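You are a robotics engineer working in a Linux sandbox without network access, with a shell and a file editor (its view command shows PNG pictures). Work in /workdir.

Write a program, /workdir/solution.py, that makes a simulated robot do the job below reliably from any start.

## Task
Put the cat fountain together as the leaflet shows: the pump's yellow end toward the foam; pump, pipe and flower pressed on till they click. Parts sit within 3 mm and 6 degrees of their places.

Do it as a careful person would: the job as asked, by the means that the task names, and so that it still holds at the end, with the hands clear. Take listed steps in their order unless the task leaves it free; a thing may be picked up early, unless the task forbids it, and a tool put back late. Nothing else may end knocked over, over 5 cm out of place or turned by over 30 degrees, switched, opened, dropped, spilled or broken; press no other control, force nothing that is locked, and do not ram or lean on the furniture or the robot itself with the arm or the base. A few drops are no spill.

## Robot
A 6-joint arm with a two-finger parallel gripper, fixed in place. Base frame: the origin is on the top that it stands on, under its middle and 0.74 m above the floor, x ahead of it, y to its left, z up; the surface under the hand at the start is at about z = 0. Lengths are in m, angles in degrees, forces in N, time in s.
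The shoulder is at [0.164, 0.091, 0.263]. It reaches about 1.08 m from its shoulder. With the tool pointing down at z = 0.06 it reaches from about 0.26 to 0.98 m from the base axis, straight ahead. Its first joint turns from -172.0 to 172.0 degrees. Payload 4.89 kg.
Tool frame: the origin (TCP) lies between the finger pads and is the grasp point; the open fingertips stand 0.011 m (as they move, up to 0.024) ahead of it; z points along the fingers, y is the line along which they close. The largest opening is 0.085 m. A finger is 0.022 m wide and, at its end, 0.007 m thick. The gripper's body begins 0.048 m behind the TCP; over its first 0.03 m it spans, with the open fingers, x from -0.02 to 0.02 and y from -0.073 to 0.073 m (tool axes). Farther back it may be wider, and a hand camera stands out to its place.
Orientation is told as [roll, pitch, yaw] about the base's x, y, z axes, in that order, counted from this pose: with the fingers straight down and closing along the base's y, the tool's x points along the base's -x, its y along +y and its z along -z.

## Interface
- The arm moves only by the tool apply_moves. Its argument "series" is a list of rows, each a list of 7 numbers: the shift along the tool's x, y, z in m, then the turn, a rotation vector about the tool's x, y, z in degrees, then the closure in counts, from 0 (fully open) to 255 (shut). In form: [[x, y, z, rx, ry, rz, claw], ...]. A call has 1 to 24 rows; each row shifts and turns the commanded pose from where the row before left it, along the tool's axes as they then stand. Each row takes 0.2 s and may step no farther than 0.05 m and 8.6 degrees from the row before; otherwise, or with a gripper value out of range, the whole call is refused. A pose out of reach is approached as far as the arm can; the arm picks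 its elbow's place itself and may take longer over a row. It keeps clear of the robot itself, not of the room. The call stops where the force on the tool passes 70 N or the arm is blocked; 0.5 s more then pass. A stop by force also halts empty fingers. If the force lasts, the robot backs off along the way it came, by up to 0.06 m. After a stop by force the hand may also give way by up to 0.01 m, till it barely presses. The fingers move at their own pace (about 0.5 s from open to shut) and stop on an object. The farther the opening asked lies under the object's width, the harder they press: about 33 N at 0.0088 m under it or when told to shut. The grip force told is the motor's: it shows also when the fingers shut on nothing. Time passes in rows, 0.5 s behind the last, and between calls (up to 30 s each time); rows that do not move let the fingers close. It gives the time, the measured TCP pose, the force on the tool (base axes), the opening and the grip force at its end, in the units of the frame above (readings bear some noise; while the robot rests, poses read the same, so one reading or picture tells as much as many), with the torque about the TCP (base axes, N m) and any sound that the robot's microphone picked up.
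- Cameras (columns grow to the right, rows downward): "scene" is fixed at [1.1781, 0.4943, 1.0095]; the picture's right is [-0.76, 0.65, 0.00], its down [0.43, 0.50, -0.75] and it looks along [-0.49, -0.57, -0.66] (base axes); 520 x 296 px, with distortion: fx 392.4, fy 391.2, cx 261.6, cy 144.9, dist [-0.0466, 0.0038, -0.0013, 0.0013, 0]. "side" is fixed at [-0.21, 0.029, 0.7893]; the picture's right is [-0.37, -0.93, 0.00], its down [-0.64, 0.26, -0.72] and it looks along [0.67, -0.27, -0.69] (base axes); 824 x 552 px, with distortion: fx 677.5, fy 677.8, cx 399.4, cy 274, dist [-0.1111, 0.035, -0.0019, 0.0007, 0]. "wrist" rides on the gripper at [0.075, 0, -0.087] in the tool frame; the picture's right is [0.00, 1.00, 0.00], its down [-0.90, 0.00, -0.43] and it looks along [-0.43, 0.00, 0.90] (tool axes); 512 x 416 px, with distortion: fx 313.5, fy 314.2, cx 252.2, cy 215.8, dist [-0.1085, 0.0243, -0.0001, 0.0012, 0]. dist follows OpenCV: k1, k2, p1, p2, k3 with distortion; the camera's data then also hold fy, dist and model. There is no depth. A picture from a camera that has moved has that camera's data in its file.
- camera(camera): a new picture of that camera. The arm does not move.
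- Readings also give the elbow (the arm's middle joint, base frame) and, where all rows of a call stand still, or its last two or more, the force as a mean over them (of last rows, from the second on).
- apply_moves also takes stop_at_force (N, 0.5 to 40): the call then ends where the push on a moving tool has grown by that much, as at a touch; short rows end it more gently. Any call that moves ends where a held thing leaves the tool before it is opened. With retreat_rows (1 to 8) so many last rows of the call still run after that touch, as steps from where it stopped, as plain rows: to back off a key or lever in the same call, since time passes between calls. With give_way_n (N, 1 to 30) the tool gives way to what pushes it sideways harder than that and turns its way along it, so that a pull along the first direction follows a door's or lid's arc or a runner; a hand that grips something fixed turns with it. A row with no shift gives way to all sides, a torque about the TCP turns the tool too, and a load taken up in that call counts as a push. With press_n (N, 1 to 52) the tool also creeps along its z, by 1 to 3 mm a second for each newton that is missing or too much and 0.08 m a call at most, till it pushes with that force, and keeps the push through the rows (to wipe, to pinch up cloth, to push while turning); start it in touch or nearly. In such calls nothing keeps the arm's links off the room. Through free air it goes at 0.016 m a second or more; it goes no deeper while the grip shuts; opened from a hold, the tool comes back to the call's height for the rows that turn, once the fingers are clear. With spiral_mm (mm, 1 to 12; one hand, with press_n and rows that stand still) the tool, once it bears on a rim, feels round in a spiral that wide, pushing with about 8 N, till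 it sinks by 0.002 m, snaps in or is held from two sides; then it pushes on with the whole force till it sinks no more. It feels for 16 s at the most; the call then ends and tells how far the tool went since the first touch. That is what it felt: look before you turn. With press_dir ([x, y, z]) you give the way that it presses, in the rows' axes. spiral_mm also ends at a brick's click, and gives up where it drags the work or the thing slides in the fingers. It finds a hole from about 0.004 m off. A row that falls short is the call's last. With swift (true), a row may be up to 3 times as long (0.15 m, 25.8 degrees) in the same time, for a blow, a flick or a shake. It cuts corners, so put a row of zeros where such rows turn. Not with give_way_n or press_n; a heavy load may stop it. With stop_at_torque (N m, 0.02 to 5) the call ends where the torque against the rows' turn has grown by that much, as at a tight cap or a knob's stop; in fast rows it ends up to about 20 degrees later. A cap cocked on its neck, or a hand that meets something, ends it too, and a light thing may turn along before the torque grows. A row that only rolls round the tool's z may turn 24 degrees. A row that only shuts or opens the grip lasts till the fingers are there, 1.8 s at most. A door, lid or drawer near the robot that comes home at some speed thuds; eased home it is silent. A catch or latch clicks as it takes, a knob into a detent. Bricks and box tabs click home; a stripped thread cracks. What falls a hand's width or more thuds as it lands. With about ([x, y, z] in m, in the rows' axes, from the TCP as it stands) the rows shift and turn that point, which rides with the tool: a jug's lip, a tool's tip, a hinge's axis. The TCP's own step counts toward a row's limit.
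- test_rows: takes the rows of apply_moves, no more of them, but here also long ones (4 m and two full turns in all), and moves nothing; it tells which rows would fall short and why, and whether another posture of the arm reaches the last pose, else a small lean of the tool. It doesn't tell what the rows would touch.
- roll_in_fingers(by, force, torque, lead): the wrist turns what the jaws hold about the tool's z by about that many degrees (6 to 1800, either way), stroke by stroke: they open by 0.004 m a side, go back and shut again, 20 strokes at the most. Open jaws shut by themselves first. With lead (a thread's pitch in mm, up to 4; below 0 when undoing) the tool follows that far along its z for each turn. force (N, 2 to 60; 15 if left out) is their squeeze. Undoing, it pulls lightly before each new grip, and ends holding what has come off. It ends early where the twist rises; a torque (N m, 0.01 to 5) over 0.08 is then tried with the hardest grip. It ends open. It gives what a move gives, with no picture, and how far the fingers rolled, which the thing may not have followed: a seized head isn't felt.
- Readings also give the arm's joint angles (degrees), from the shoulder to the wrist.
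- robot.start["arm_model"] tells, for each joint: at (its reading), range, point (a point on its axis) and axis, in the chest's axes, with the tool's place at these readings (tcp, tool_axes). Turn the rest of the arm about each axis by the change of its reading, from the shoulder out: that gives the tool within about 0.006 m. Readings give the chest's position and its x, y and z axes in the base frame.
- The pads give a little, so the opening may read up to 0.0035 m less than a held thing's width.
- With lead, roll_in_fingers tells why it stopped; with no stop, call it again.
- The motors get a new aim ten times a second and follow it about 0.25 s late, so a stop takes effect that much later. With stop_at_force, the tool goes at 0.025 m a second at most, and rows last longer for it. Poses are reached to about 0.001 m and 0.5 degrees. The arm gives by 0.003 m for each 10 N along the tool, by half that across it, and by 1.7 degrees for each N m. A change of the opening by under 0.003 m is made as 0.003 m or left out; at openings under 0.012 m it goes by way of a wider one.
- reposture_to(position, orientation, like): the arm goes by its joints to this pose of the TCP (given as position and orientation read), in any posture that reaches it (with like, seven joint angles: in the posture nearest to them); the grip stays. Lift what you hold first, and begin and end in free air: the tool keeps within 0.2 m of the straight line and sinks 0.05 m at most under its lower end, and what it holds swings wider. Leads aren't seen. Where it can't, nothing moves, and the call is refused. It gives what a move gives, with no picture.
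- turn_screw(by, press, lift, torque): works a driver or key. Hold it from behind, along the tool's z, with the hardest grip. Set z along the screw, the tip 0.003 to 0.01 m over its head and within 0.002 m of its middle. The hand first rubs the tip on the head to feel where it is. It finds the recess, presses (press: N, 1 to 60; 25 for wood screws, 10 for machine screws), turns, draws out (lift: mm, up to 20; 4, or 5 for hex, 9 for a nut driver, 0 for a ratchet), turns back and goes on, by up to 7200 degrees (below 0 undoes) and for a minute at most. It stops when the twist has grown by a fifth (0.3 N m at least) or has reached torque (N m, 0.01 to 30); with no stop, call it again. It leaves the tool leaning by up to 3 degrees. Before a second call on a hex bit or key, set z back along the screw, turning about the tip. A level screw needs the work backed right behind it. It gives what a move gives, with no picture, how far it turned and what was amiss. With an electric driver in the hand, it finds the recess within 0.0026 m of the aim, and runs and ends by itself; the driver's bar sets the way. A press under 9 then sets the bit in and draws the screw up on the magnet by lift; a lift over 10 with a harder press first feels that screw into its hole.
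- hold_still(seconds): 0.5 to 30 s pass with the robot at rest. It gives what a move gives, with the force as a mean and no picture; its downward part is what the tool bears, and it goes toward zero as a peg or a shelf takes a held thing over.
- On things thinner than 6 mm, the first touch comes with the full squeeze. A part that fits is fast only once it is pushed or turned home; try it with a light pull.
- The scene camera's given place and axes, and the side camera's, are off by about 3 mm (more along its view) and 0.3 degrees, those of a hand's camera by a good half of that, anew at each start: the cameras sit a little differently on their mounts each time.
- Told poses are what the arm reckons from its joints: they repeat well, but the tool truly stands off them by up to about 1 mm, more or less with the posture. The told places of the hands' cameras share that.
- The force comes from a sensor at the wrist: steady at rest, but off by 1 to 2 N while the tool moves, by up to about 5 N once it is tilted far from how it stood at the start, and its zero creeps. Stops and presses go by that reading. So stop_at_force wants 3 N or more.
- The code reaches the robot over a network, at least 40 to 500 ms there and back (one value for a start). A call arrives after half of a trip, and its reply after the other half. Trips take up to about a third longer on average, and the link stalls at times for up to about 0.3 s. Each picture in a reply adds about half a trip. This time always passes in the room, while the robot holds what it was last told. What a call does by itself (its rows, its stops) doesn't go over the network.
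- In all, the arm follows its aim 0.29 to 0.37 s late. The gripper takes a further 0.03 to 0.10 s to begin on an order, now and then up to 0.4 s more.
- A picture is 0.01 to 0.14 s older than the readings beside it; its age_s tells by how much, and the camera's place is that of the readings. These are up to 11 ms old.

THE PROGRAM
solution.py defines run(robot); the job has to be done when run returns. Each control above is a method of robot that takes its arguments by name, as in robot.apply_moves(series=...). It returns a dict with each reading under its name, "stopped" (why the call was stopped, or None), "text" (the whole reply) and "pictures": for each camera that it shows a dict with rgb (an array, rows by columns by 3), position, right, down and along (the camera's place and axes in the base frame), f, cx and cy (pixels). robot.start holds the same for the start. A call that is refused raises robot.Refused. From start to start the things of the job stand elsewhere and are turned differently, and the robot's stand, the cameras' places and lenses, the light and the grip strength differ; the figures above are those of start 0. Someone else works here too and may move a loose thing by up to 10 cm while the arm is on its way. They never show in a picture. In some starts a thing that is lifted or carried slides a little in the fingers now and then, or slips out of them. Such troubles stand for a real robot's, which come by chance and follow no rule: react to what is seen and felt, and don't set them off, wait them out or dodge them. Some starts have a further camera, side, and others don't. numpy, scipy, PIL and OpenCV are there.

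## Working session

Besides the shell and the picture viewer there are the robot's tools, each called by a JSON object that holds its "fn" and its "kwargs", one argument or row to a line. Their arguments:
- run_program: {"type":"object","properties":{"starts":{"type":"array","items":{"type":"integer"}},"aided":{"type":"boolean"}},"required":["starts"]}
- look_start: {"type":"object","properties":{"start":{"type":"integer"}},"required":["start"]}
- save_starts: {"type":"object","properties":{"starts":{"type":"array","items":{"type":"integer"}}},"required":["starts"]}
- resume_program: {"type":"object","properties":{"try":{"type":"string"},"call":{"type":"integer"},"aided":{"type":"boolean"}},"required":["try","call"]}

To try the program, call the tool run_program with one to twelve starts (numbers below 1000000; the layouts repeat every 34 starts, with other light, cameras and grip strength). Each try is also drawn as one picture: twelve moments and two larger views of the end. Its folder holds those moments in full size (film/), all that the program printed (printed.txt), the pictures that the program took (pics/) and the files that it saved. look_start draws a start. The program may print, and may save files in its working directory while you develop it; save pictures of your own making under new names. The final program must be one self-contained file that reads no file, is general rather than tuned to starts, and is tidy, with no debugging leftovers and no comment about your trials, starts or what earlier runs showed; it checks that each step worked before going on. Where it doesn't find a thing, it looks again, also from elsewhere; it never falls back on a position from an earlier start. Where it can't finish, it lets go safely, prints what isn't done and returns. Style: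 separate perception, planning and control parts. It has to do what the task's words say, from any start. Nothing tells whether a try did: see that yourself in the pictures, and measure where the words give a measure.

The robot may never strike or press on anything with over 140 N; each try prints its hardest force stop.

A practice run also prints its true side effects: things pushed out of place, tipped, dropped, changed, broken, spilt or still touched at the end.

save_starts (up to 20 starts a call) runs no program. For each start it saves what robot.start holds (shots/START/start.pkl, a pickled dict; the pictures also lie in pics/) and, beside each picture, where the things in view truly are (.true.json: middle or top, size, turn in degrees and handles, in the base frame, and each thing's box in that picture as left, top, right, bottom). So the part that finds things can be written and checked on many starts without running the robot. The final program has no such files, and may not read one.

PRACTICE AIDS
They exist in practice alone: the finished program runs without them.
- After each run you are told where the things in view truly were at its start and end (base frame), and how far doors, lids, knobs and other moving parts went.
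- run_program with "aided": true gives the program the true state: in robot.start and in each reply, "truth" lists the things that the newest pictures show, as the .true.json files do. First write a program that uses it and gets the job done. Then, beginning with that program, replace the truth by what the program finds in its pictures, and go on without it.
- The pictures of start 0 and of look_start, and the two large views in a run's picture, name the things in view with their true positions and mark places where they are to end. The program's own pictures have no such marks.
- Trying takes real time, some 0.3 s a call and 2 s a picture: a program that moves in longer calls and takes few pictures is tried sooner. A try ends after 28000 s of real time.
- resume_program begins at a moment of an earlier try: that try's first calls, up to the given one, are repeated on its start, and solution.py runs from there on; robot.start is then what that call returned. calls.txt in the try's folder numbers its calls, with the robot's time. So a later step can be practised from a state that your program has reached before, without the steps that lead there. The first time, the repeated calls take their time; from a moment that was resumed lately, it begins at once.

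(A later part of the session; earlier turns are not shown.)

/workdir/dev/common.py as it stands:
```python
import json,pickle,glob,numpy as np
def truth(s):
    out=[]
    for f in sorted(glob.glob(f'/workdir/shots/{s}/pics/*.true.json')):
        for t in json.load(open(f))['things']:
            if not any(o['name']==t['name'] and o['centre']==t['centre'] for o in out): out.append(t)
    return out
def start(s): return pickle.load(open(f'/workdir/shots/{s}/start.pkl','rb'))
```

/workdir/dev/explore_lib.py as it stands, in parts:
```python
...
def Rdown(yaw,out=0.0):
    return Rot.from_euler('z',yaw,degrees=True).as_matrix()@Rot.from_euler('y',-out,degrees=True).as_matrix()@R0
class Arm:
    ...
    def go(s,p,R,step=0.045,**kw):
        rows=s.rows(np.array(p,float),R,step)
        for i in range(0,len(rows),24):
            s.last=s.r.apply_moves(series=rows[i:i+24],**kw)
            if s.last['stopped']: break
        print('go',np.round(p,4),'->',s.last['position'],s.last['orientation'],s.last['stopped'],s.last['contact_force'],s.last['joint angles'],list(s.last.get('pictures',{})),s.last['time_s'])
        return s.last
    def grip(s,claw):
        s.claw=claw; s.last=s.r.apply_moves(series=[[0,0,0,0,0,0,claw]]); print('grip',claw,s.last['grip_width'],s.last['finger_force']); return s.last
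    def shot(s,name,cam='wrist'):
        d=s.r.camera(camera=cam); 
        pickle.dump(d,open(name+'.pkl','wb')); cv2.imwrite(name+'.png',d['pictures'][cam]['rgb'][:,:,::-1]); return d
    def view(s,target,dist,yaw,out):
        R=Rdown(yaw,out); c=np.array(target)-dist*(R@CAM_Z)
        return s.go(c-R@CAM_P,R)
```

View /workdir/dev/a.png

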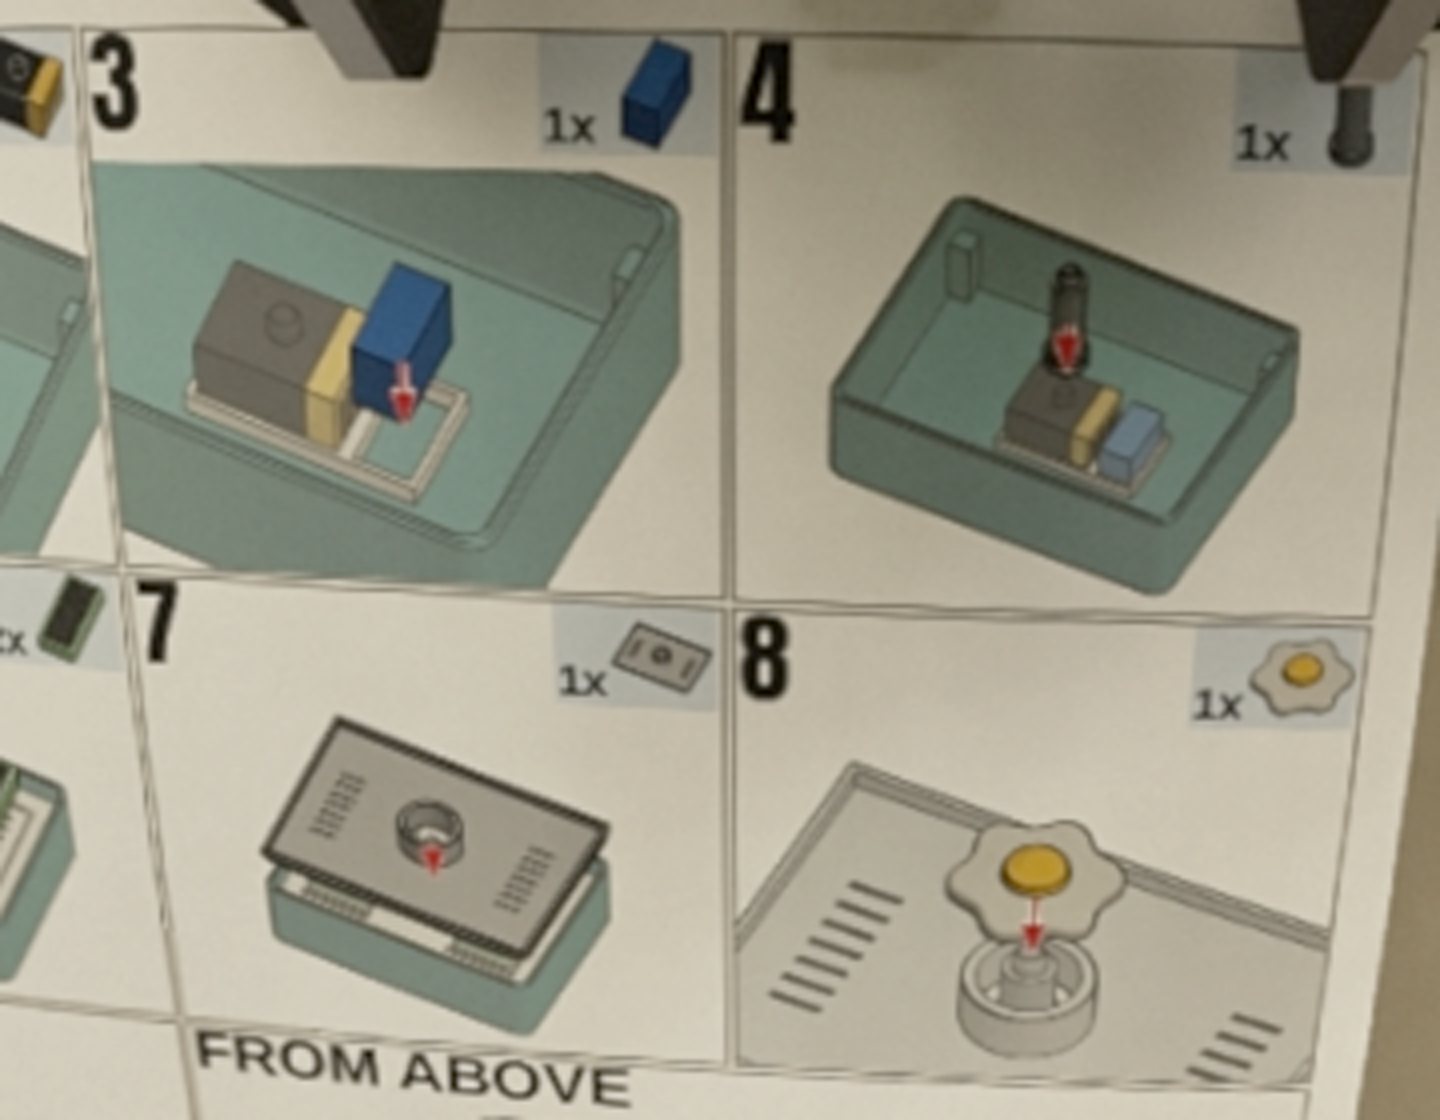

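View /workdir/dev/b.png

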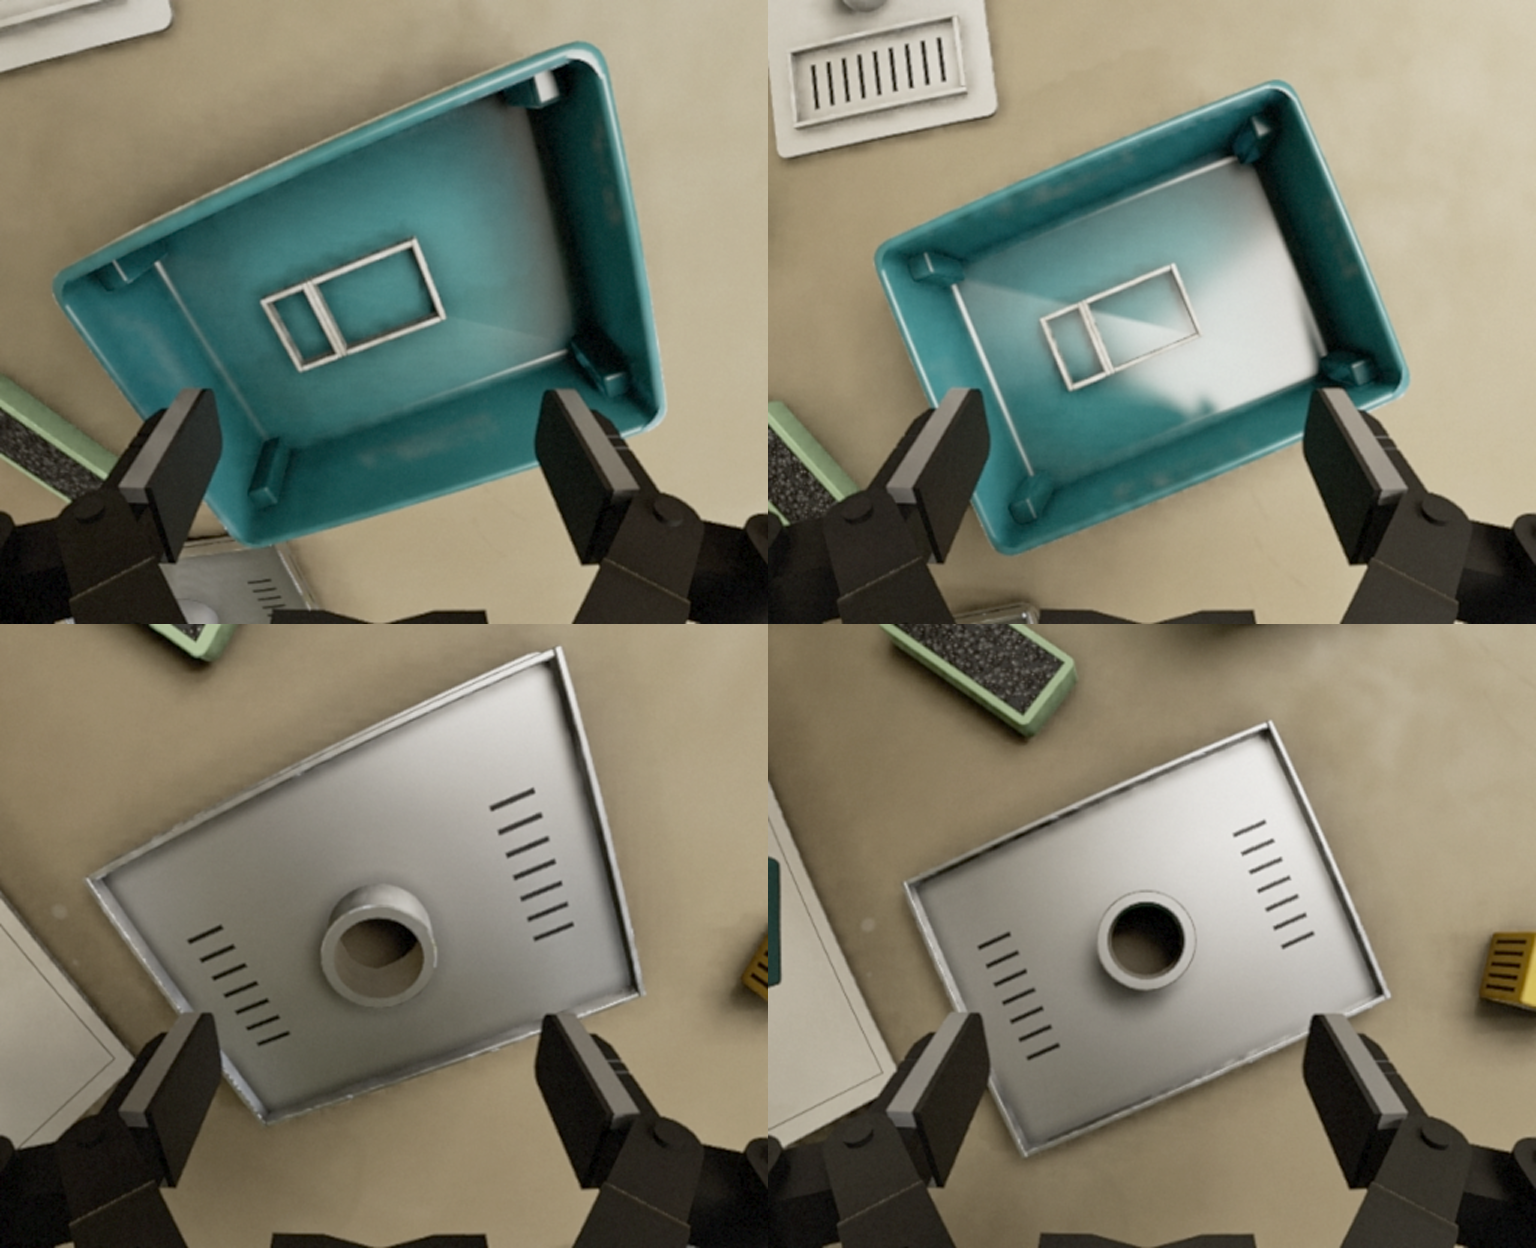

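View /workdir/dev/c.png

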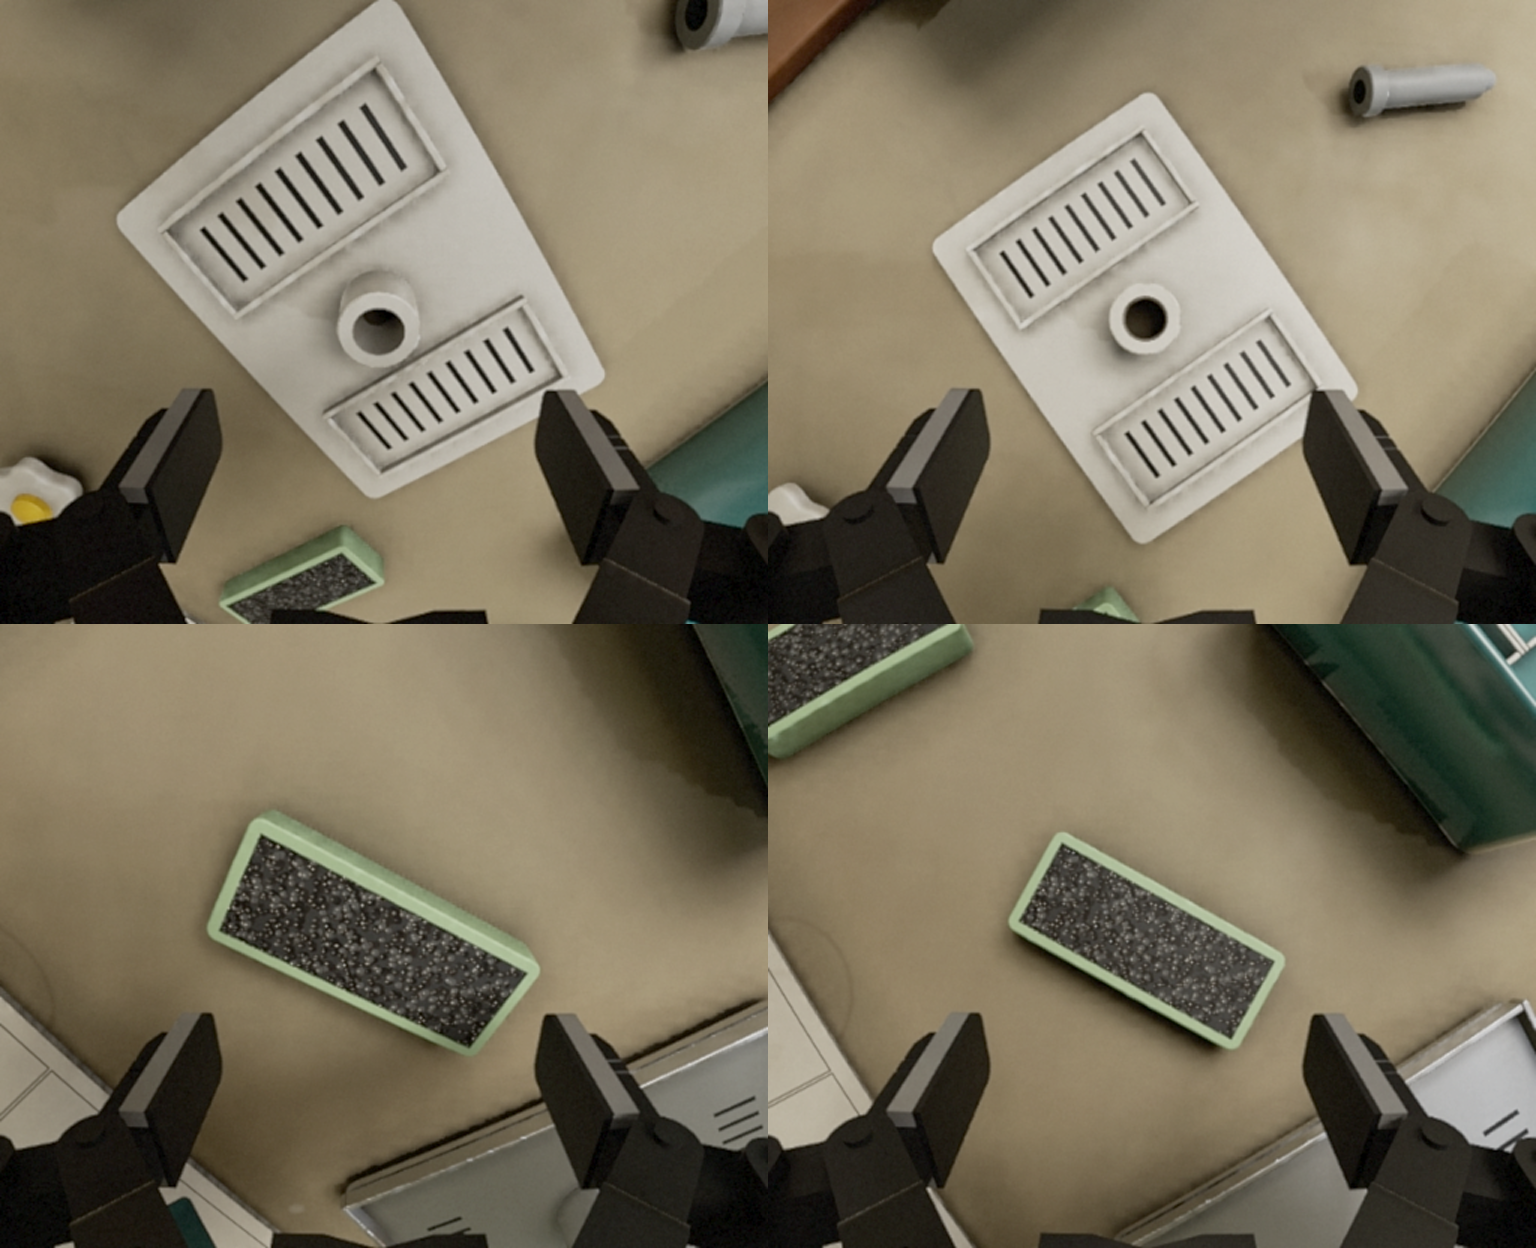

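View /workdir/dev/d.png

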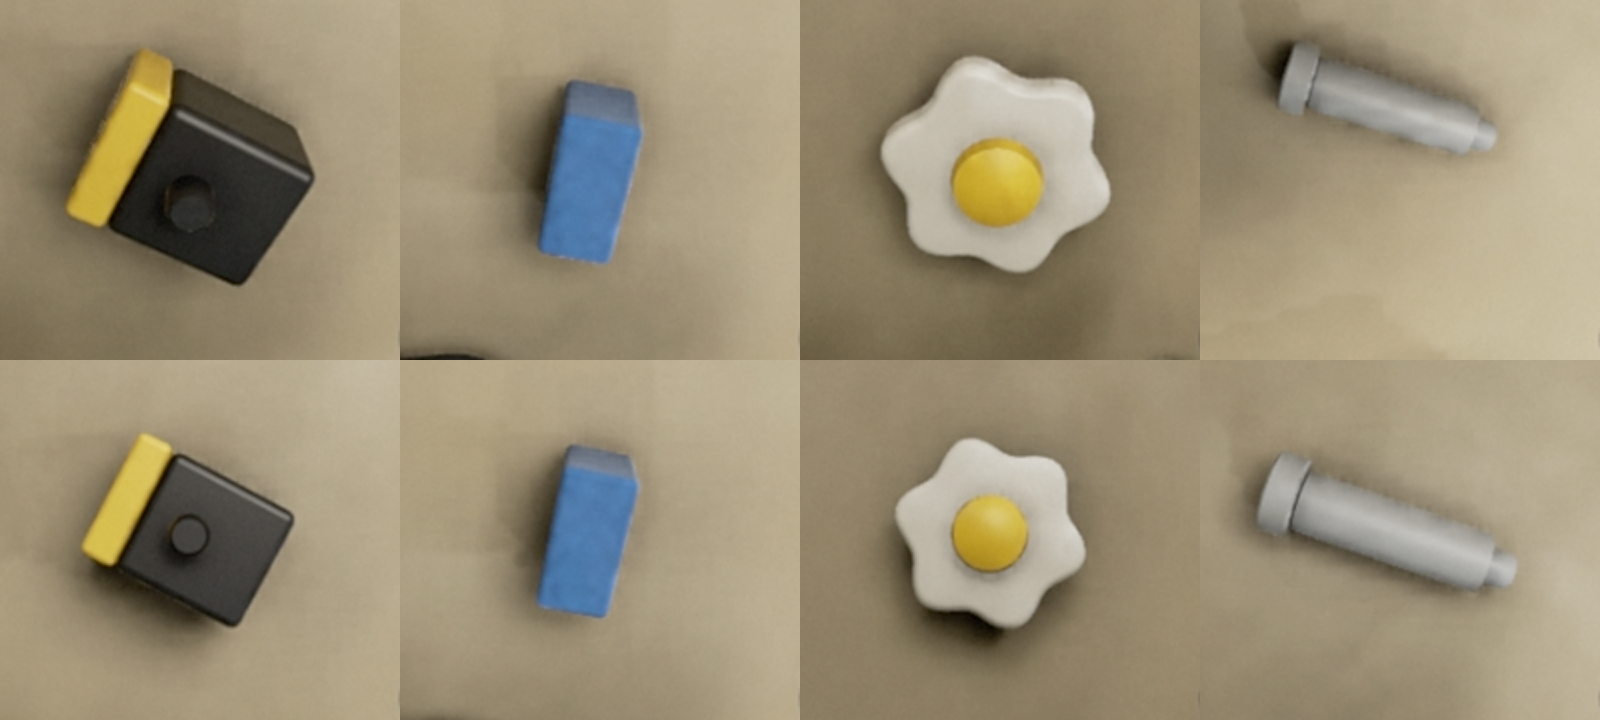

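View /workdir/runs/004_start3/film.png

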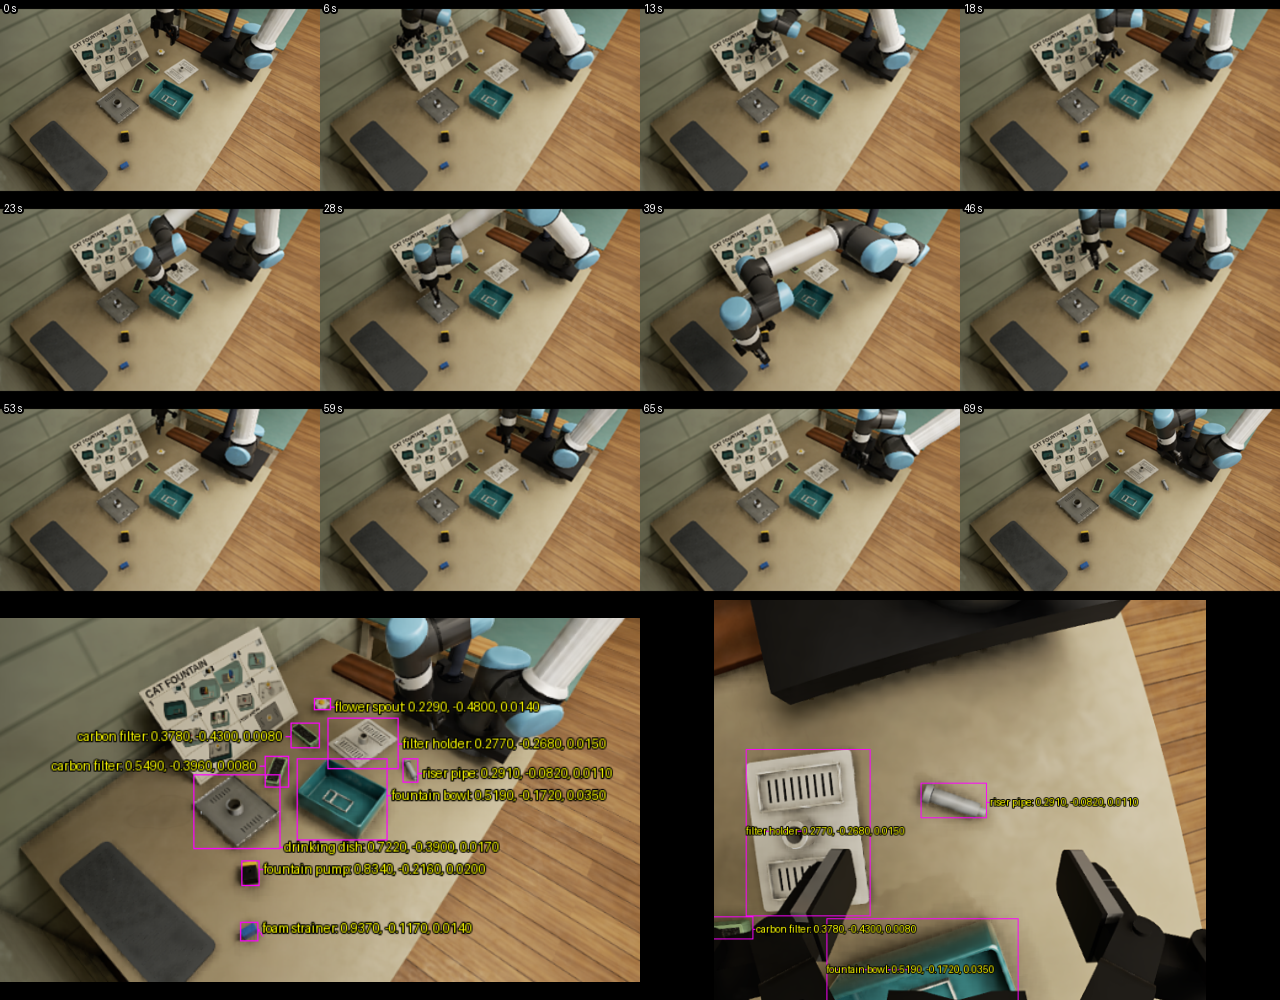

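```bash
cd /workdir/dev; head -5 ../runs/004_start3/calls.txt | cut -c1-300; ls ../runs/004_start3/film; python3 -c "
from common import *
for s in range(34):
    T=truth(s)
    o=[]
    for t in T:
        c=np.array(t['centre'][:2])-[0.06,0]; r=np.hypot(*c); az=np.degrees(np.arctan2(c[1],c[0]))
        if (r>0.93 or r<0.30) and t['name'] not in('leaflet','long oak board'): o.append('%s r=%.3f az=%.0f rel=%.0f'%(t['name'].split()[1],r,az,(t['yaw']-az+180)%360-180))
    b=[t for t in T if t['name']=='fountain bowl'][0]; c=np.array(b['centre'][:2])-[0.06,0]
    print(s,'bowl r=%.2f'%np.hypot(*c),o)
"
```

```text
1 3.1 s apply_moves
2 4.1 s apply_moves
3 4.2 s camera
4 6.2 s apply_moves
5 6.2 s camera
00_0s.png
01_6s.png
02_13s.png
03_18s.png
04_23s.png
05_28s.png
06_39s.png
07_46s.png
08_53s.png
09_59s.png
10_65s.png
11_69s.png
0 bowl r=0.57 ['pipe r=0.245 az=-74 rel=47']
1 bowl r=0.63 ['filter r=1.007 az=-62 rel=-78']
2 bowl r=0.50 []
3 bowl r=0.49 ['pipe r=0.245 az=-20 rel=75']
4 bowl r=0.51 ['pump r=0.943 az=-22 rel=-90', 'pipe r=0.283 az=-69 rel=-36']
5 bowl r=0.57 ['strainer r=0.954 az=73 rel=-148', 'pipe r=0.241 az=74 rel=0']
6 bowl r=0.60 ['dish r=0.936 az=-29 rel=141']
7 bowl r=0.54 []
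8 bowl r=0.40 []
9 bowl r=0.57 []
10 bowl r=0.30 ['bowl r=0.297 az=8 rel=-53', 'dish r=0.234 az=58 rel=-121']
11 bowl r=0.60 ['dish r=0.986 az=-31 rel=118']
12 bowl r=0.50 []
13 bowl r=0.36 ['strainer r=0.273 az=67 rel=-35']
14 bowl r=0.60 ['filter r=1.003 az=-61 rel=-54']
15 bowl r=0.54 ['holder r=0.285 az=-23 rel=100']
16 bowl r=0.50 ['holder r=0.273 az=-24 rel=105']
17 bowl r=0.51 []
18 bowl r=0.29 ['bowl r=0.289 az=6 rel=-152']
19 bowl r=0.56 ['strainer r=0.269 az=-67 rel=103', 'pipe r=0.983 az=-61 rel=76']
20 bowl r=0.50 ['pipe r=1.009 az=-67 rel=-14']
21 bowl r=0.52 ['holder r=0.284 az=-36 rel=-57']
22 bowl r=0.57 ['filter r=1.006 az=-66 rel=38', 'dish r=0.282 az=-43 rel=-112', 'spout r=0.940 az=-75 rel=167']
23 bowl r=0.70 ['pump r=0.977 az=23 rel=-152', 'spout r=0.288 az=42 rel=114']
24 bowl r=0.56 ['holder r=0.292 az=-36 rel=-126']
25 bowl r=0.63 []
26 bowl r=0.51 ['pipe r=0.194 az=-20 rel=-148']
27 bowl r=0.44 ['filter r=0.938 az=-75 rel=115']
28 bowl r=0.55 ['strainer r=1.007 az=-27 rel=98']
29 bowl r=0.38 ['dish r=0.259 az=-13 rel=160']
30 bowl r=0.52 ['strainer r=0.993 az=-34 rel=172', 'pump r=0.942 az=-29 rel=-100']
31 bowl r=0.48 ['holder r=0.286 az=-0 rel=113', 'pipe r=0.186 az=-39 rel=64']
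32 bowl r=0.49 ['dish r=0.270 az=-42 rel=-48']
33 bowl r=0.55 ['holder r=0.298 az=-45 rel=-153']
```

```bash
cd /workdir; cat dev/explore_lib.py > solution.py; cat >> solution.py <<'E'
def rel(p0,Ra,p,R):
    return [float(x) for x in [*(Ra.T@(np.array(p)-p0)),*np.degrees(Rot.from_matrix(Ra.T@R).as_rotvec()),0]]
def run(robot):
    a=Arm(robot)
    a.go([0.4,-0.1,0.25],Rdown(0,0))
    def test(p,R):
        p=np.array(p); up=p+[0,0,0.12]
        rows=[rel(a.p,a.R,up,R),rel(up,R,p,R)]
        try: d=robot.test_rows(series=rows)
        except robot.Refused as e: print('refused',e); return
        print({k:v for k,v in d.items() if k not in('text','truth')}); 
        return d
    d=test([0.3,-0.085,0.06],Rdown(-15,0)); print(d['text'])
    d=test([1.1,-0.085,0.06],Rdown(-15,0)); print(d['text'])
    d=test([0.6,-0.085,0.06],Rdown(-15,0)); print(d['text'])
    for yaw in (-135,-90,-45,0,45,90,135):
        for out in (0,-15,-30):
            print(yaw,out); test([0.205,-0.117,0.012],Rot.from_euler('z',-39,degrees=True).as_matrix()@Rot.from_euler('y',-out,degrees=True).as_matrix()@Rdown(yaw))
    a.go([0.4,-0.1,0.25],Rdown(0,-20)); a.shot('plate1')
    a.go([0.35,-0.25,0.2],Rdown(-40,-30)); a.shot('plate2')
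    a.go([0.4,0.15,0.2],Rdown(20,-30)); a.shot('plate3')
    a.shot('scene','scene'); a.shot('side','side')
    a.grip(128); a.shot('g128'); a.grip(200); a.shot('g200'); a.grip(255); a.shot('g255'); print(a.last['text'])
    for c in range(240,-1,-20): a.grip(c)
E
```

```text
(no output)
```

{"fn": "run_program", "kwargs": {
  "starts": [31],
  "aided": true
}}

```text
start 31: the program ran to its end; ended at 28 s after 52 calls; force stops 0; side effects: none; picture: runs/005_start31/film.png
truly, at the start (base frame, m): fountain bowl middle [0.484, 0.225, 0.035], turned -143.0 degrees; foam strainer middle [0.662, 0.015, 0.014], turned 69.0 degrees; filter holder middle [0.346, -0.001, 0.015], turned 113.0 degrees; carbon filter middle [0.581, -0.025, 0.008], turned -149.0 degrees; carbon filter middle [0.496, -0.119, 0.008], turned -112.0 degrees; drinking dish middle [0.723, 0.379, 0.017], turned -19.0 degrees; fountain pump middle [0.619, 0.058, 0.02], turned -54.0 degrees; riser pipe middle [0.204, -0.118, 0.011], turned 25.0 degrees; flower spout middle [0.297, -0.231, 0.014], turned 133.0 degrees; leaflet middle [0.804, -0.093, 0.133], turned -138.0 degrees
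truly, at the end (base frame, m): fountain bowl middle [0.484, 0.225, 0.035], turned -143.0 degrees; foam strainer middle [0.662, 0.015, 0.014], turned 69.0 degrees; filter holder middle [0.346, -0.001, 0.015], turned 113.0 degrees; carbon filter middle [0.581, -0.025, 0.008], turned -149.0 degrees; carbon filter middle [0.496, -0.119, 0.008], turned -112.0 degrees; drinking dish middle [0.723, 0.379, 0.017], turned -19.0 degrees; fountain pump middle [0.619, 0.058, 0.02], turned -54.0 degrees; riser pipe middle [0.204, -0.118, 0.011], turned 25.0 degrees; flower spout middle [0.297, -0.231, 0.014], turned 133.0 degrees
pose from here; it does with the tool turned by [-2.0, 15.0, 0.0] degrees about the base axes)", 'pictures': {}}
90 -15
{'stopped': None, 'would fall short': "row 2 (row 2: the arm would meet the robot's body; short by 0.098 m and 0.0 degrees; no clear posture reaches the last pose from here; it does with the tool turned by [-1.0, 15.0, 3.0] degrees about the base axes)", 'pictures': {}}
90 -30
{'stopped': None, 'every row is in reach': '', 'pictures': {}}
135 0
{'stopped': None, 'would fall short': "row 1, 2 (row 1: the arm would meet the robot's body; short by 0.049 m and 21.0 degrees; no clear posture reaches the last pose from here; it does with the tool turned by [-3.0, 30.0, 0.0] degrees about the base axes)", 'pictures': {}}
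135 -15
{'stopped': None, 'would fall short': "row 2 (row 2: the arm would meet the robot's body; short by 0.098 m and 0.0 degrees; no clear posture reaches the last pose from here; it does with the tool turned by [-1.0, 15.0, 3.0] degrees about the base axes)", 'pictures': {}}
135 -30
{'stopped': None, 'would fall short': "row 2 (row 2: the arm would meet the robot's body; short by 0.037 m and 0.0 degrees; no clear posture reaches the last pose from here; it does with the tool turned by [-10.0, 8.0, 8.0] degrees about the base axes)", 'pictures': {}}
go [ 0.4  -0.1   0.25] -> [0.4004, -0.1008, 0.2499] [-0.3, 20.4, -0.1] None [-1.4, 0.3, -0.1] [-31.1, -3.8, 0.0, 121.2, 99.9, 100.6, -29.4] [] 4.6
go [ 0.35 -0.25  0.2 ] -> [0.3495, -0.2497, 0.1987] [0.5, 30.0, -39.8] None [-1.3, -0.8, -0.9] [-56.2, 10.3, 0.0, 114.6, 95.8, 97.7, -14.3] [] 6.7
go [0.4  0.15 0.2 ] -> [0.3988, 0.1503, 0.1989] [0.2, 30.3, 20.2] None [-2.4, -0.1, 0.5] [7.1, 9.0, 0.0, 116.1, 95.4, 96.4, -11.4] [] 9.5
grip 128 0.0425 0.1
grip 200 0.0184 0.1
grip 255 0.0 29.6
time_s: 13.4
position: [0.3991, 0.15, 0.1988]
orientation: [0.3, 30.2, 20.2]
contact_force: [-2.0, 0.0, 0.4]
mean force: [-2.11, -0.08, 0.25]
ft_torque: [0.01, -0.26, 0.06]
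grip_width: 0.0
finger_force: 29.6
joint angles: [7.0, 9.0, 0.0, 116.1, 95.4, 96.3, -11.4]
elbow: [0.1249, 0.0151, 0.6831]
joints allow a turn about the tool's z of: [180.0, -160.0]
chest position: [-0.0003, -0.0, 0.2629]
chest axes: [[1.0, 0.0, 0.0], [0.0, 1.0, 0.0], [0.0, 0.0, 1.0]]
grip 240 0.0061 0.1
grip 220 0.0119 0.1
grip 200 0.018 0.1
grip 180 0.0248 0.0
grip 160 0.032 0.0
grip 140 0.0381 0.0
grip 120 0.0452 0.0
grip 100 0.052 0.0
grip 80 0.0581 0.1
grip 60 0.0653 0.1
grip 40 0.0721 0.0
grip 20 0.0792 0.0
grip 0 0.0853 0.0
```

```bash
cd /workdir/runs/005_start31; head -48 printed.txt | sed "s/{'stopped': None, //; s/'pictures.*//; s/degrees about the base axes//; s/no clear posture reaches the last pose from here/NCP/" | cut -c1-220; python3 -c "
import cv2,numpy as np
def g(n,box=None,f=1):
    im=cv2.imread(n+'.png')
    if box: im=im[box[1]:box[3],box[0]:box[2]]
    im=np.clip(255*(im/255.)**0.6,0,255).astype(np.uint8)
    return cv2.resize(im,None,fx=f,fy=f,interpolation=cv2.INTER_CUBIC)
cv2.imwrite('/workdir/dev/a.png',np.vstack([np.hstack([g(n) for n in ('plate1','plate2','plate3')]),np.hstack([g(n) for n in ('g128','g200','g255')])]))
cv2.imwrite('/workdir/dev/b.png',g('side',None,1.6))
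"
```

```text
go [ 0.4  -0.1   0.25] -> [0.3999, -0.0995, 0.2505] [0.1, -0.2, 0.0] None [0.2, -0.3, 0.4] [-38.7, -16.8, 0.0, 133.7, 117.1, 89.8, -38.8] [] 1.6
'would fall short': "row 2 (row 2: the arm would meet the robot's body; short by 0.059 m and 0.0 degrees; NCP; it does with the tool turned by [-8.0, 13.0, 0.0] )", 
would fall short: row 2 (row 2: the arm would meet the robot's body; short by 0.059 m and 0.0 degrees; NCP; it does with the tool turned by [-8.0, 13.0, 0.0] )
'would fall short': 'row 1, 2 (row 1: joint 3 at its end (1 is at the shoulder); short by 0.136 m and 3.0 degrees; NCP)', 
would fall short: row 1, 2 (row 1: joint 3 at its end (1 is at the shoulder); short by 0.136 m and 3.0 degrees; NCP)
'every row is in reach': '', 
every row is in reach
-135 0
'would fall short': "row 1, 2 (row 1: the arm would meet the robot's body; short by 0.049 m and 37.0 degrees; NCP; it does with the tool turned by [15.0, 2.0, 0.0] )", 
-135 -15
'would fall short': "row 2 (row 2: the arm would meet the robot's body; short by 0.098 m and 0.0 degrees; another posture of the arm reaches the last pose)", 
-135 -30
'every row is in reach': '', 
-90 0
'would fall short': "row 1, 2 (row 1: the arm would meet the robot's body; short by 0.049 m and 27.0 degrees; NCP; it does with the tool turned by [19.0, 23.0, 0.0] )", 
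-90 -15
'would fall short': "row 2 (row 2: the arm would meet the robot's body; short by 0.098 m and 0.0 degrees; NCP; it does with the tool turned by [9.0, 12.0, 0.0] )", 
-90 -30
'every row is in reach': '', 
-45 0
'would fall short': "row 1, 2 (row 1: the arm would meet the robot's body; short by 0.064 m and 24.0 degrees; NCP; it does with the tool turned by [-3.0, 30.0, 0.0] )", 
-45 -15
'would fall short': "row 2 (row 2: the arm would meet the robot's body; short by 0.097 m and 0.0 degrees; NCP; it does with the tool turned by [-1.0, 15.0, 3.0] )", 
-45 -30
'would fall short': "row 2 (row 2: the arm would meet the robot's body; short by 0.051 m and 0.0 degrees; NCP; it does with the tool turned by [0.0, 14.0, 5.0] )", 
0 0
'would fall short': "row 1, 2 (row 1: the arm would meet the robot's body; short by 0.049 m and 8.0 degrees; NCP; it does with the tool turned by [-2.0, 15.0, 0.0] )", 
0 -15
'would fall short': "row 2 (row 2: the arm would meet the robot's body; short by 0.098 m and 0.0 degrees; another posture of the arm reaches the last pose)", 
0 -30
'every row is in reach': '', 
45 0
'would fall short': "row 1, 2 (row 1: the arm would meet the robot's body; short by 0.049 m and 1.0 degrees; NCP; it does with the tool turned by [-12.0, 9.0, 0.0] )", 
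45 -15
'would fall short': "row 2 (row 2: the arm would meet the robot's body; short by 0.098 m and 0.0 degrees; another posture of the arm reaches the last pose)", 
45 -30
'every row is in reach': '', 
90 0
'would fall short': "row 1, 2 (row 1: the arm would meet the robot's body; short by 0.049 m and 11.0 degrees; NCP; it does with the tool turned by [-2.0, 15.0, 0.0] )", 
90 -15
'would fall short': "row 2 (row 2: the arm would meet the robot's body; short by 0.098 m and 0.0 degrees; NCP; it does with the tool turned by [-1.0, 15.0, 3.0] )", 
90 -30
'every row is in reach': '', 
135 0
'would fall short': "row 1, 2 (row 1: the arm would meet the robot's body; short by 0.049 m and 21.0 degrees; NCP; it does with the tool turned by [-3.0, 30.0, 0.0] )", 
135 -15
'would fall short': "row 2 (row 2: the arm would meet the robot's body; short by 0.098 m and 0.0 degrees; NCP; it does with the tool turned by [-1.0, 15.0, 3.0] )", 
135 -30
```

View /workdir/dev/a.png

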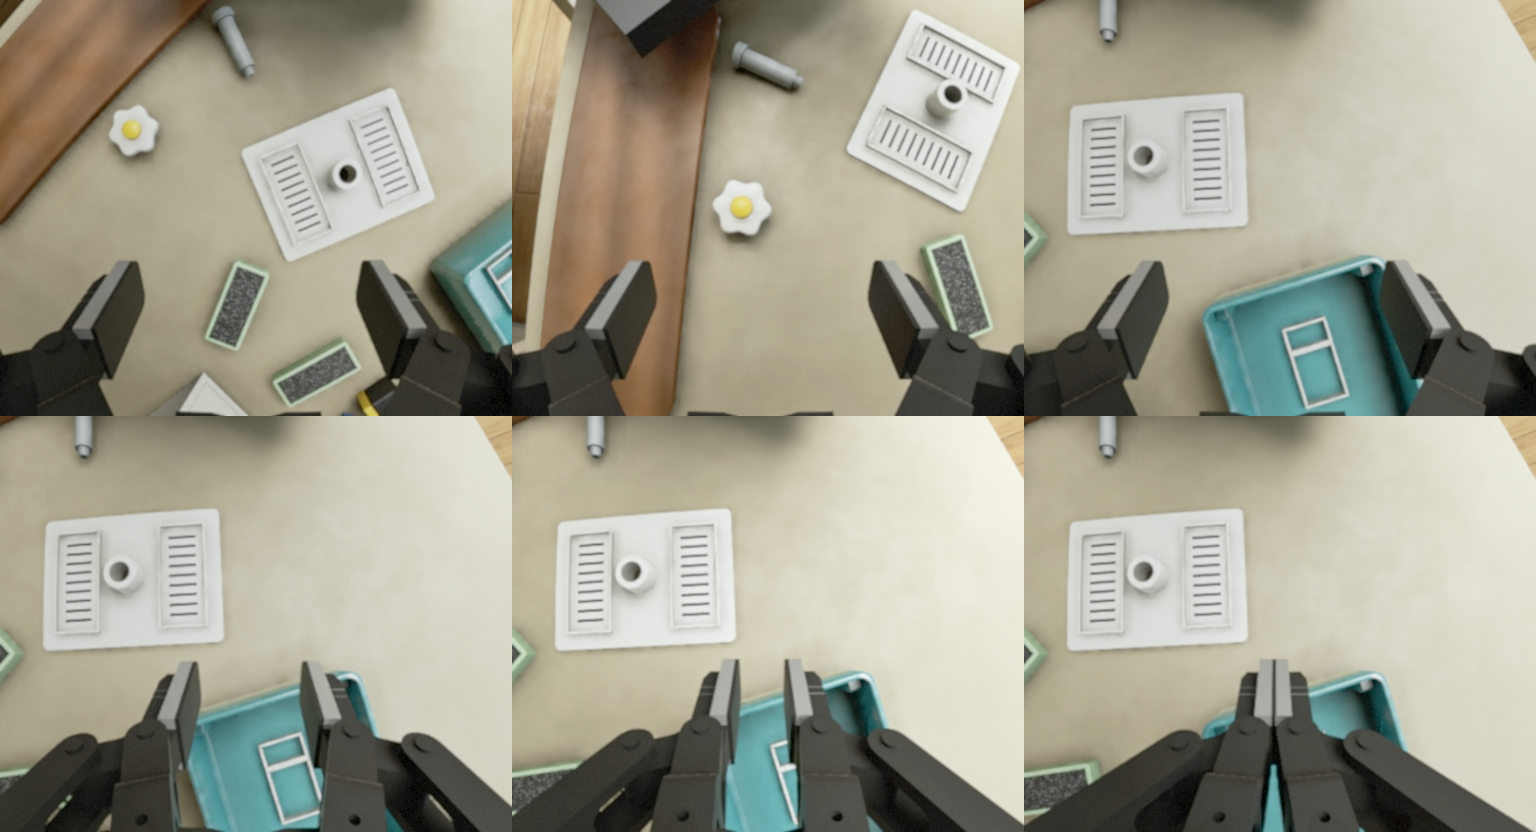

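View /workdir/dev/b.png

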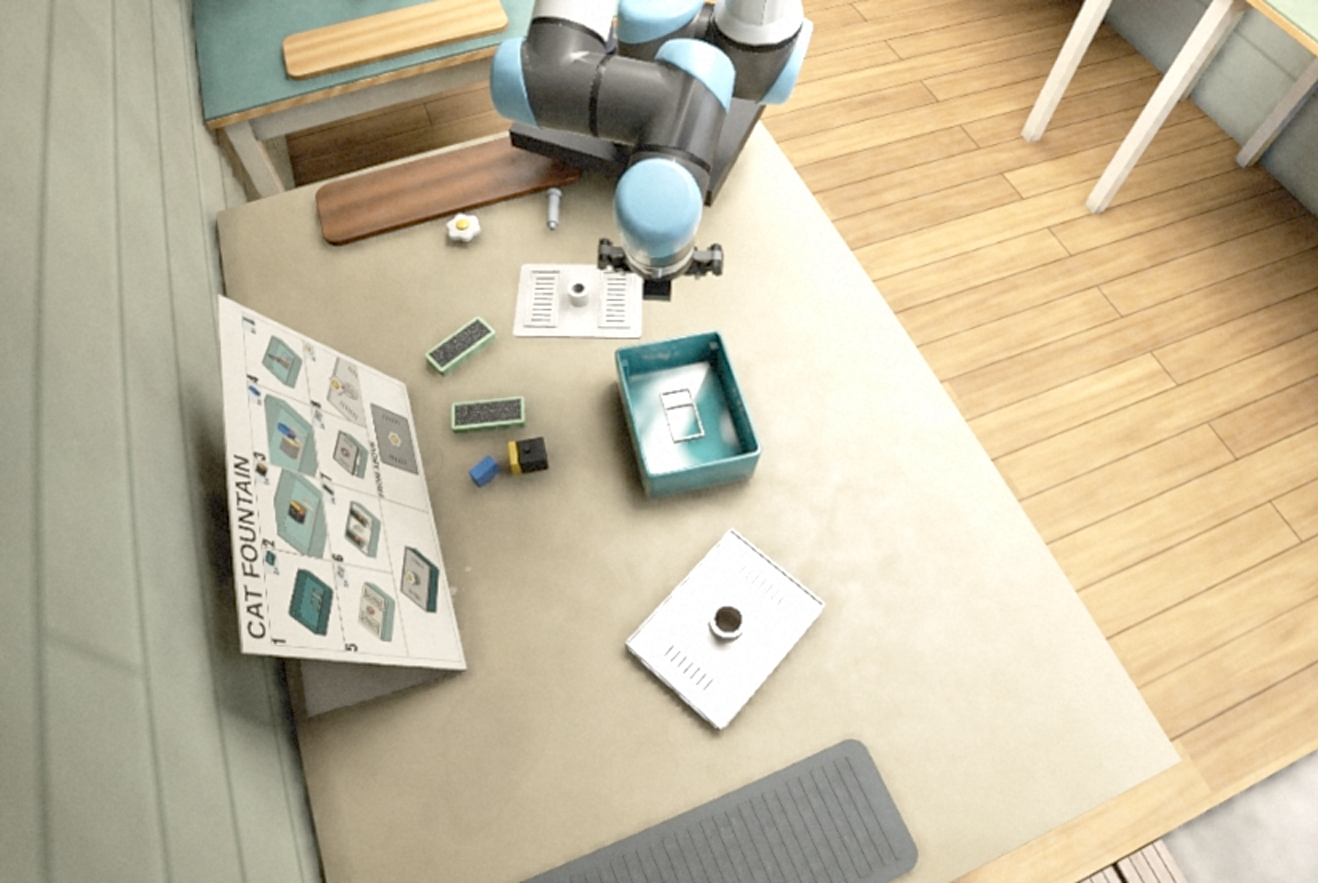

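```bash
cd /workdir; cat > dev/kin.py <<'E'
def ik(p,R):
    z=R[:,2]; W=p-0.242*z-[0.06,0,0.2631]
    r=np.hypot(W[0],W[1])
    if r<0.14: return None
    j1=np.arctan2(W[1],W[0])-np.arcsin(0.134/r)
    l=np.array([-np.sin(j1),np.cos(j1),0]); e=np.array([np.cos(j1),np.sin(j1),0])
    a=np.cross(z,l); a/=np.linalg.norm(a)
    w1=W-0.1*a-0.134*l
    rho,h=w1@e,w1[2]; D=np.hypot(rho,h)
    c=(D*D-0.425**2-0.392**2)/(2*0.425*0.392)
    if abs(c)>1: return None
    j3=np.arccos(c); j2=np.arctan2(rho,h)-np.arctan2(0.392*np.sin(j3),0.425+0.392*c)
    j4=j2+j3+np.pi/2-np.arctan2(a@e,a[2])
    j5=np.arccos(z@l); j6=np.arctan2(np.cross(a,-R[:,0])@z,-a@R[:,0])
    return np.degrees([j1,j2,j3,j4,j5,j6])
E
cat dev/explore_lib.py dev/kin.py > solution.py; cat >> solution.py <<'E'
def rel(p0,Ra,p,R):
    return [float(x) for x in [*(Ra.T@(np.array(p)-p0)),*np.degrees(Rot.from_matrix(Ra.T@R).as_rotvec()),0]]
def run(robot):
    a=Arm(robot)
    T={t['name']:t for t in robot.start['truth']}
    a.go([0.5,0.0,0.25],Rdown(0,0))
    rng=np.random.default_rng(0); out=[]
    while len(out)<350:
        az=rng.uniform(-80,80); z=rng.choice([0.025,0.04,0.06,0.1,0.15,0.22]); yaw=rng.uniform(-175,150)
        lean=rng.choice([0,10,20,30,40,55]); ld=rng.uniform(0,360) if rng.random()<0.5 else rng.uniform(-50,50)
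        Z=Rot.from_euler('z',az,degrees=True).as_matrix()
        ax=np.array([-np.sin(np.radians(ld)),np.cos(np.radians(ld)),0])
        L=Rot.from_rotvec(ax*np.radians(lean)).as_matrix()
        R=Z@L@Rdown(yaw)
        P=[Z@[r,0,z]+[0.06,0,0] for r in np.arange(0.44,0.1,-0.017)]
        q=ik(P[0],R)
        if q is None or abs(q[5])>165: continue
        Rm=Z@Rdown(0); Rh=Z@Rdown(yaw/2); Rk=Z@Rdown(yaw); pm=Z@[0.5,0,0.25]+[0.06,0,0]
        way=[(a.p,a.R),(pm,Rm),(pm,Rh),(pm,Rk)]+[(p,R) for p in P]
        rows=[rel(*way[i],*way[i+1]) for i in range(len(way)-1)]
        try: d=robot.test_rows(series=rows)
        except robot.Refused as e: print(e); continue
        out.append((way[1:],d['text']))
    pickle.dump(out,open('selfcol.pkl','wb'))
    print(a.last['joint angles'],ik(a.p,a.R))
    for name,dist in (('fountain bowl',0.22),('drinking dish',0.2),('fountain pump',0.16),('foam strainer',0.16),('carbon filter',0.16),('flower spout',0.15),('filter holder',0.2),('riser pipe',0.15)):
        t=T[name]; c=np.array(t['centre'])
        az=np.degrees(np.arctan2(c[1],c[0]-0.06))
        a.go([a.p[0],a.p[1],0.22],a.R)
        a.go([c[0],c[1],0.22],Rdown(az,0))
        for i,(yaw,out,dd) in enumerate(((0,-25,0.02),(0,0,0),(80,0,0),(140,0,0),(0,0,0.06),(-90,0,0),(-170,0,0),(-90,-25,0.02),(0,20,0.02))):
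            if name in('drinking dish','fountain pump','foam strainer') and out>0 and 0: continue
            a.view(c,dist+dd,az+yaw,out); a.shot(name.split()[1]+f'_{i}')
    a.go([a.p[0],a.p[1],0.25],a.R)
    for i,(y,yaw) in enumerate(((-0.3,120),(0.0,0),(0.3,-120))):
        a.go([0.42,y,0.25],Rdown(0,0))
        a.go([0.42,y,0.25],Rdown(yaw*0,-50)); a.shot(f'plate{i}')
        a.go([0.42,y,0.25],Rdown(0,0))
E
grep -A10 -e '--- 17 ' dev/layouts.txt
```

```text
--- 17 [0.4982, -0.1253, 0.2827] [0.0, -0.1, 0.0] [-33.1, -2.9, 0.0, 117.4, 114.6, 90.0, -33.0] [] 9
     carbon filter [0.593, -0.424, 0.008] [0.042, 0.1, 0.016] 116.0 0 r=0.73
     carbon filter [0.369, -0.44, 0.008] [0.042, 0.1, 0.016] -60.0 0 r=0.57
     drinking dish [0.849, -0.297, 0.017] [0.2, 0.15, 0.034] -69.0 0 r=0.90
     filter holder [0.306, -0.207, 0.015] [0.188, 0.138, 0.03] -168.0 0 r=0.37
     flower spout [0.228, -0.415, 0.014] [0.054, 0.054, 0.028] -44.0 0 r=0.47
     foam strainer [0.768, -0.535, 0.014] [0.018, 0.036, 0.028] -58.0 0 r=0.94
     fountain bowl [0.516, -0.23, 0.035] [0.2, 0.15, 0.07] -84.0 0 r=0.56
     fountain pump [0.686, -0.201, 0.02] [0.048, 0.036, 0.04] 84.0 0 r=0.71
     riser pipe [0.115, -0.479, 0.011] [0.024, 0.024, 0.075] 62.0 93 r=0.49
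--- 18 [0.3848, -0.3314, 0.3615] [0.0, 0.0, 0.1] [-62.4, -5.2, 0.0, 107.4, 102.2, 90.0, -62.5] [] 9
```

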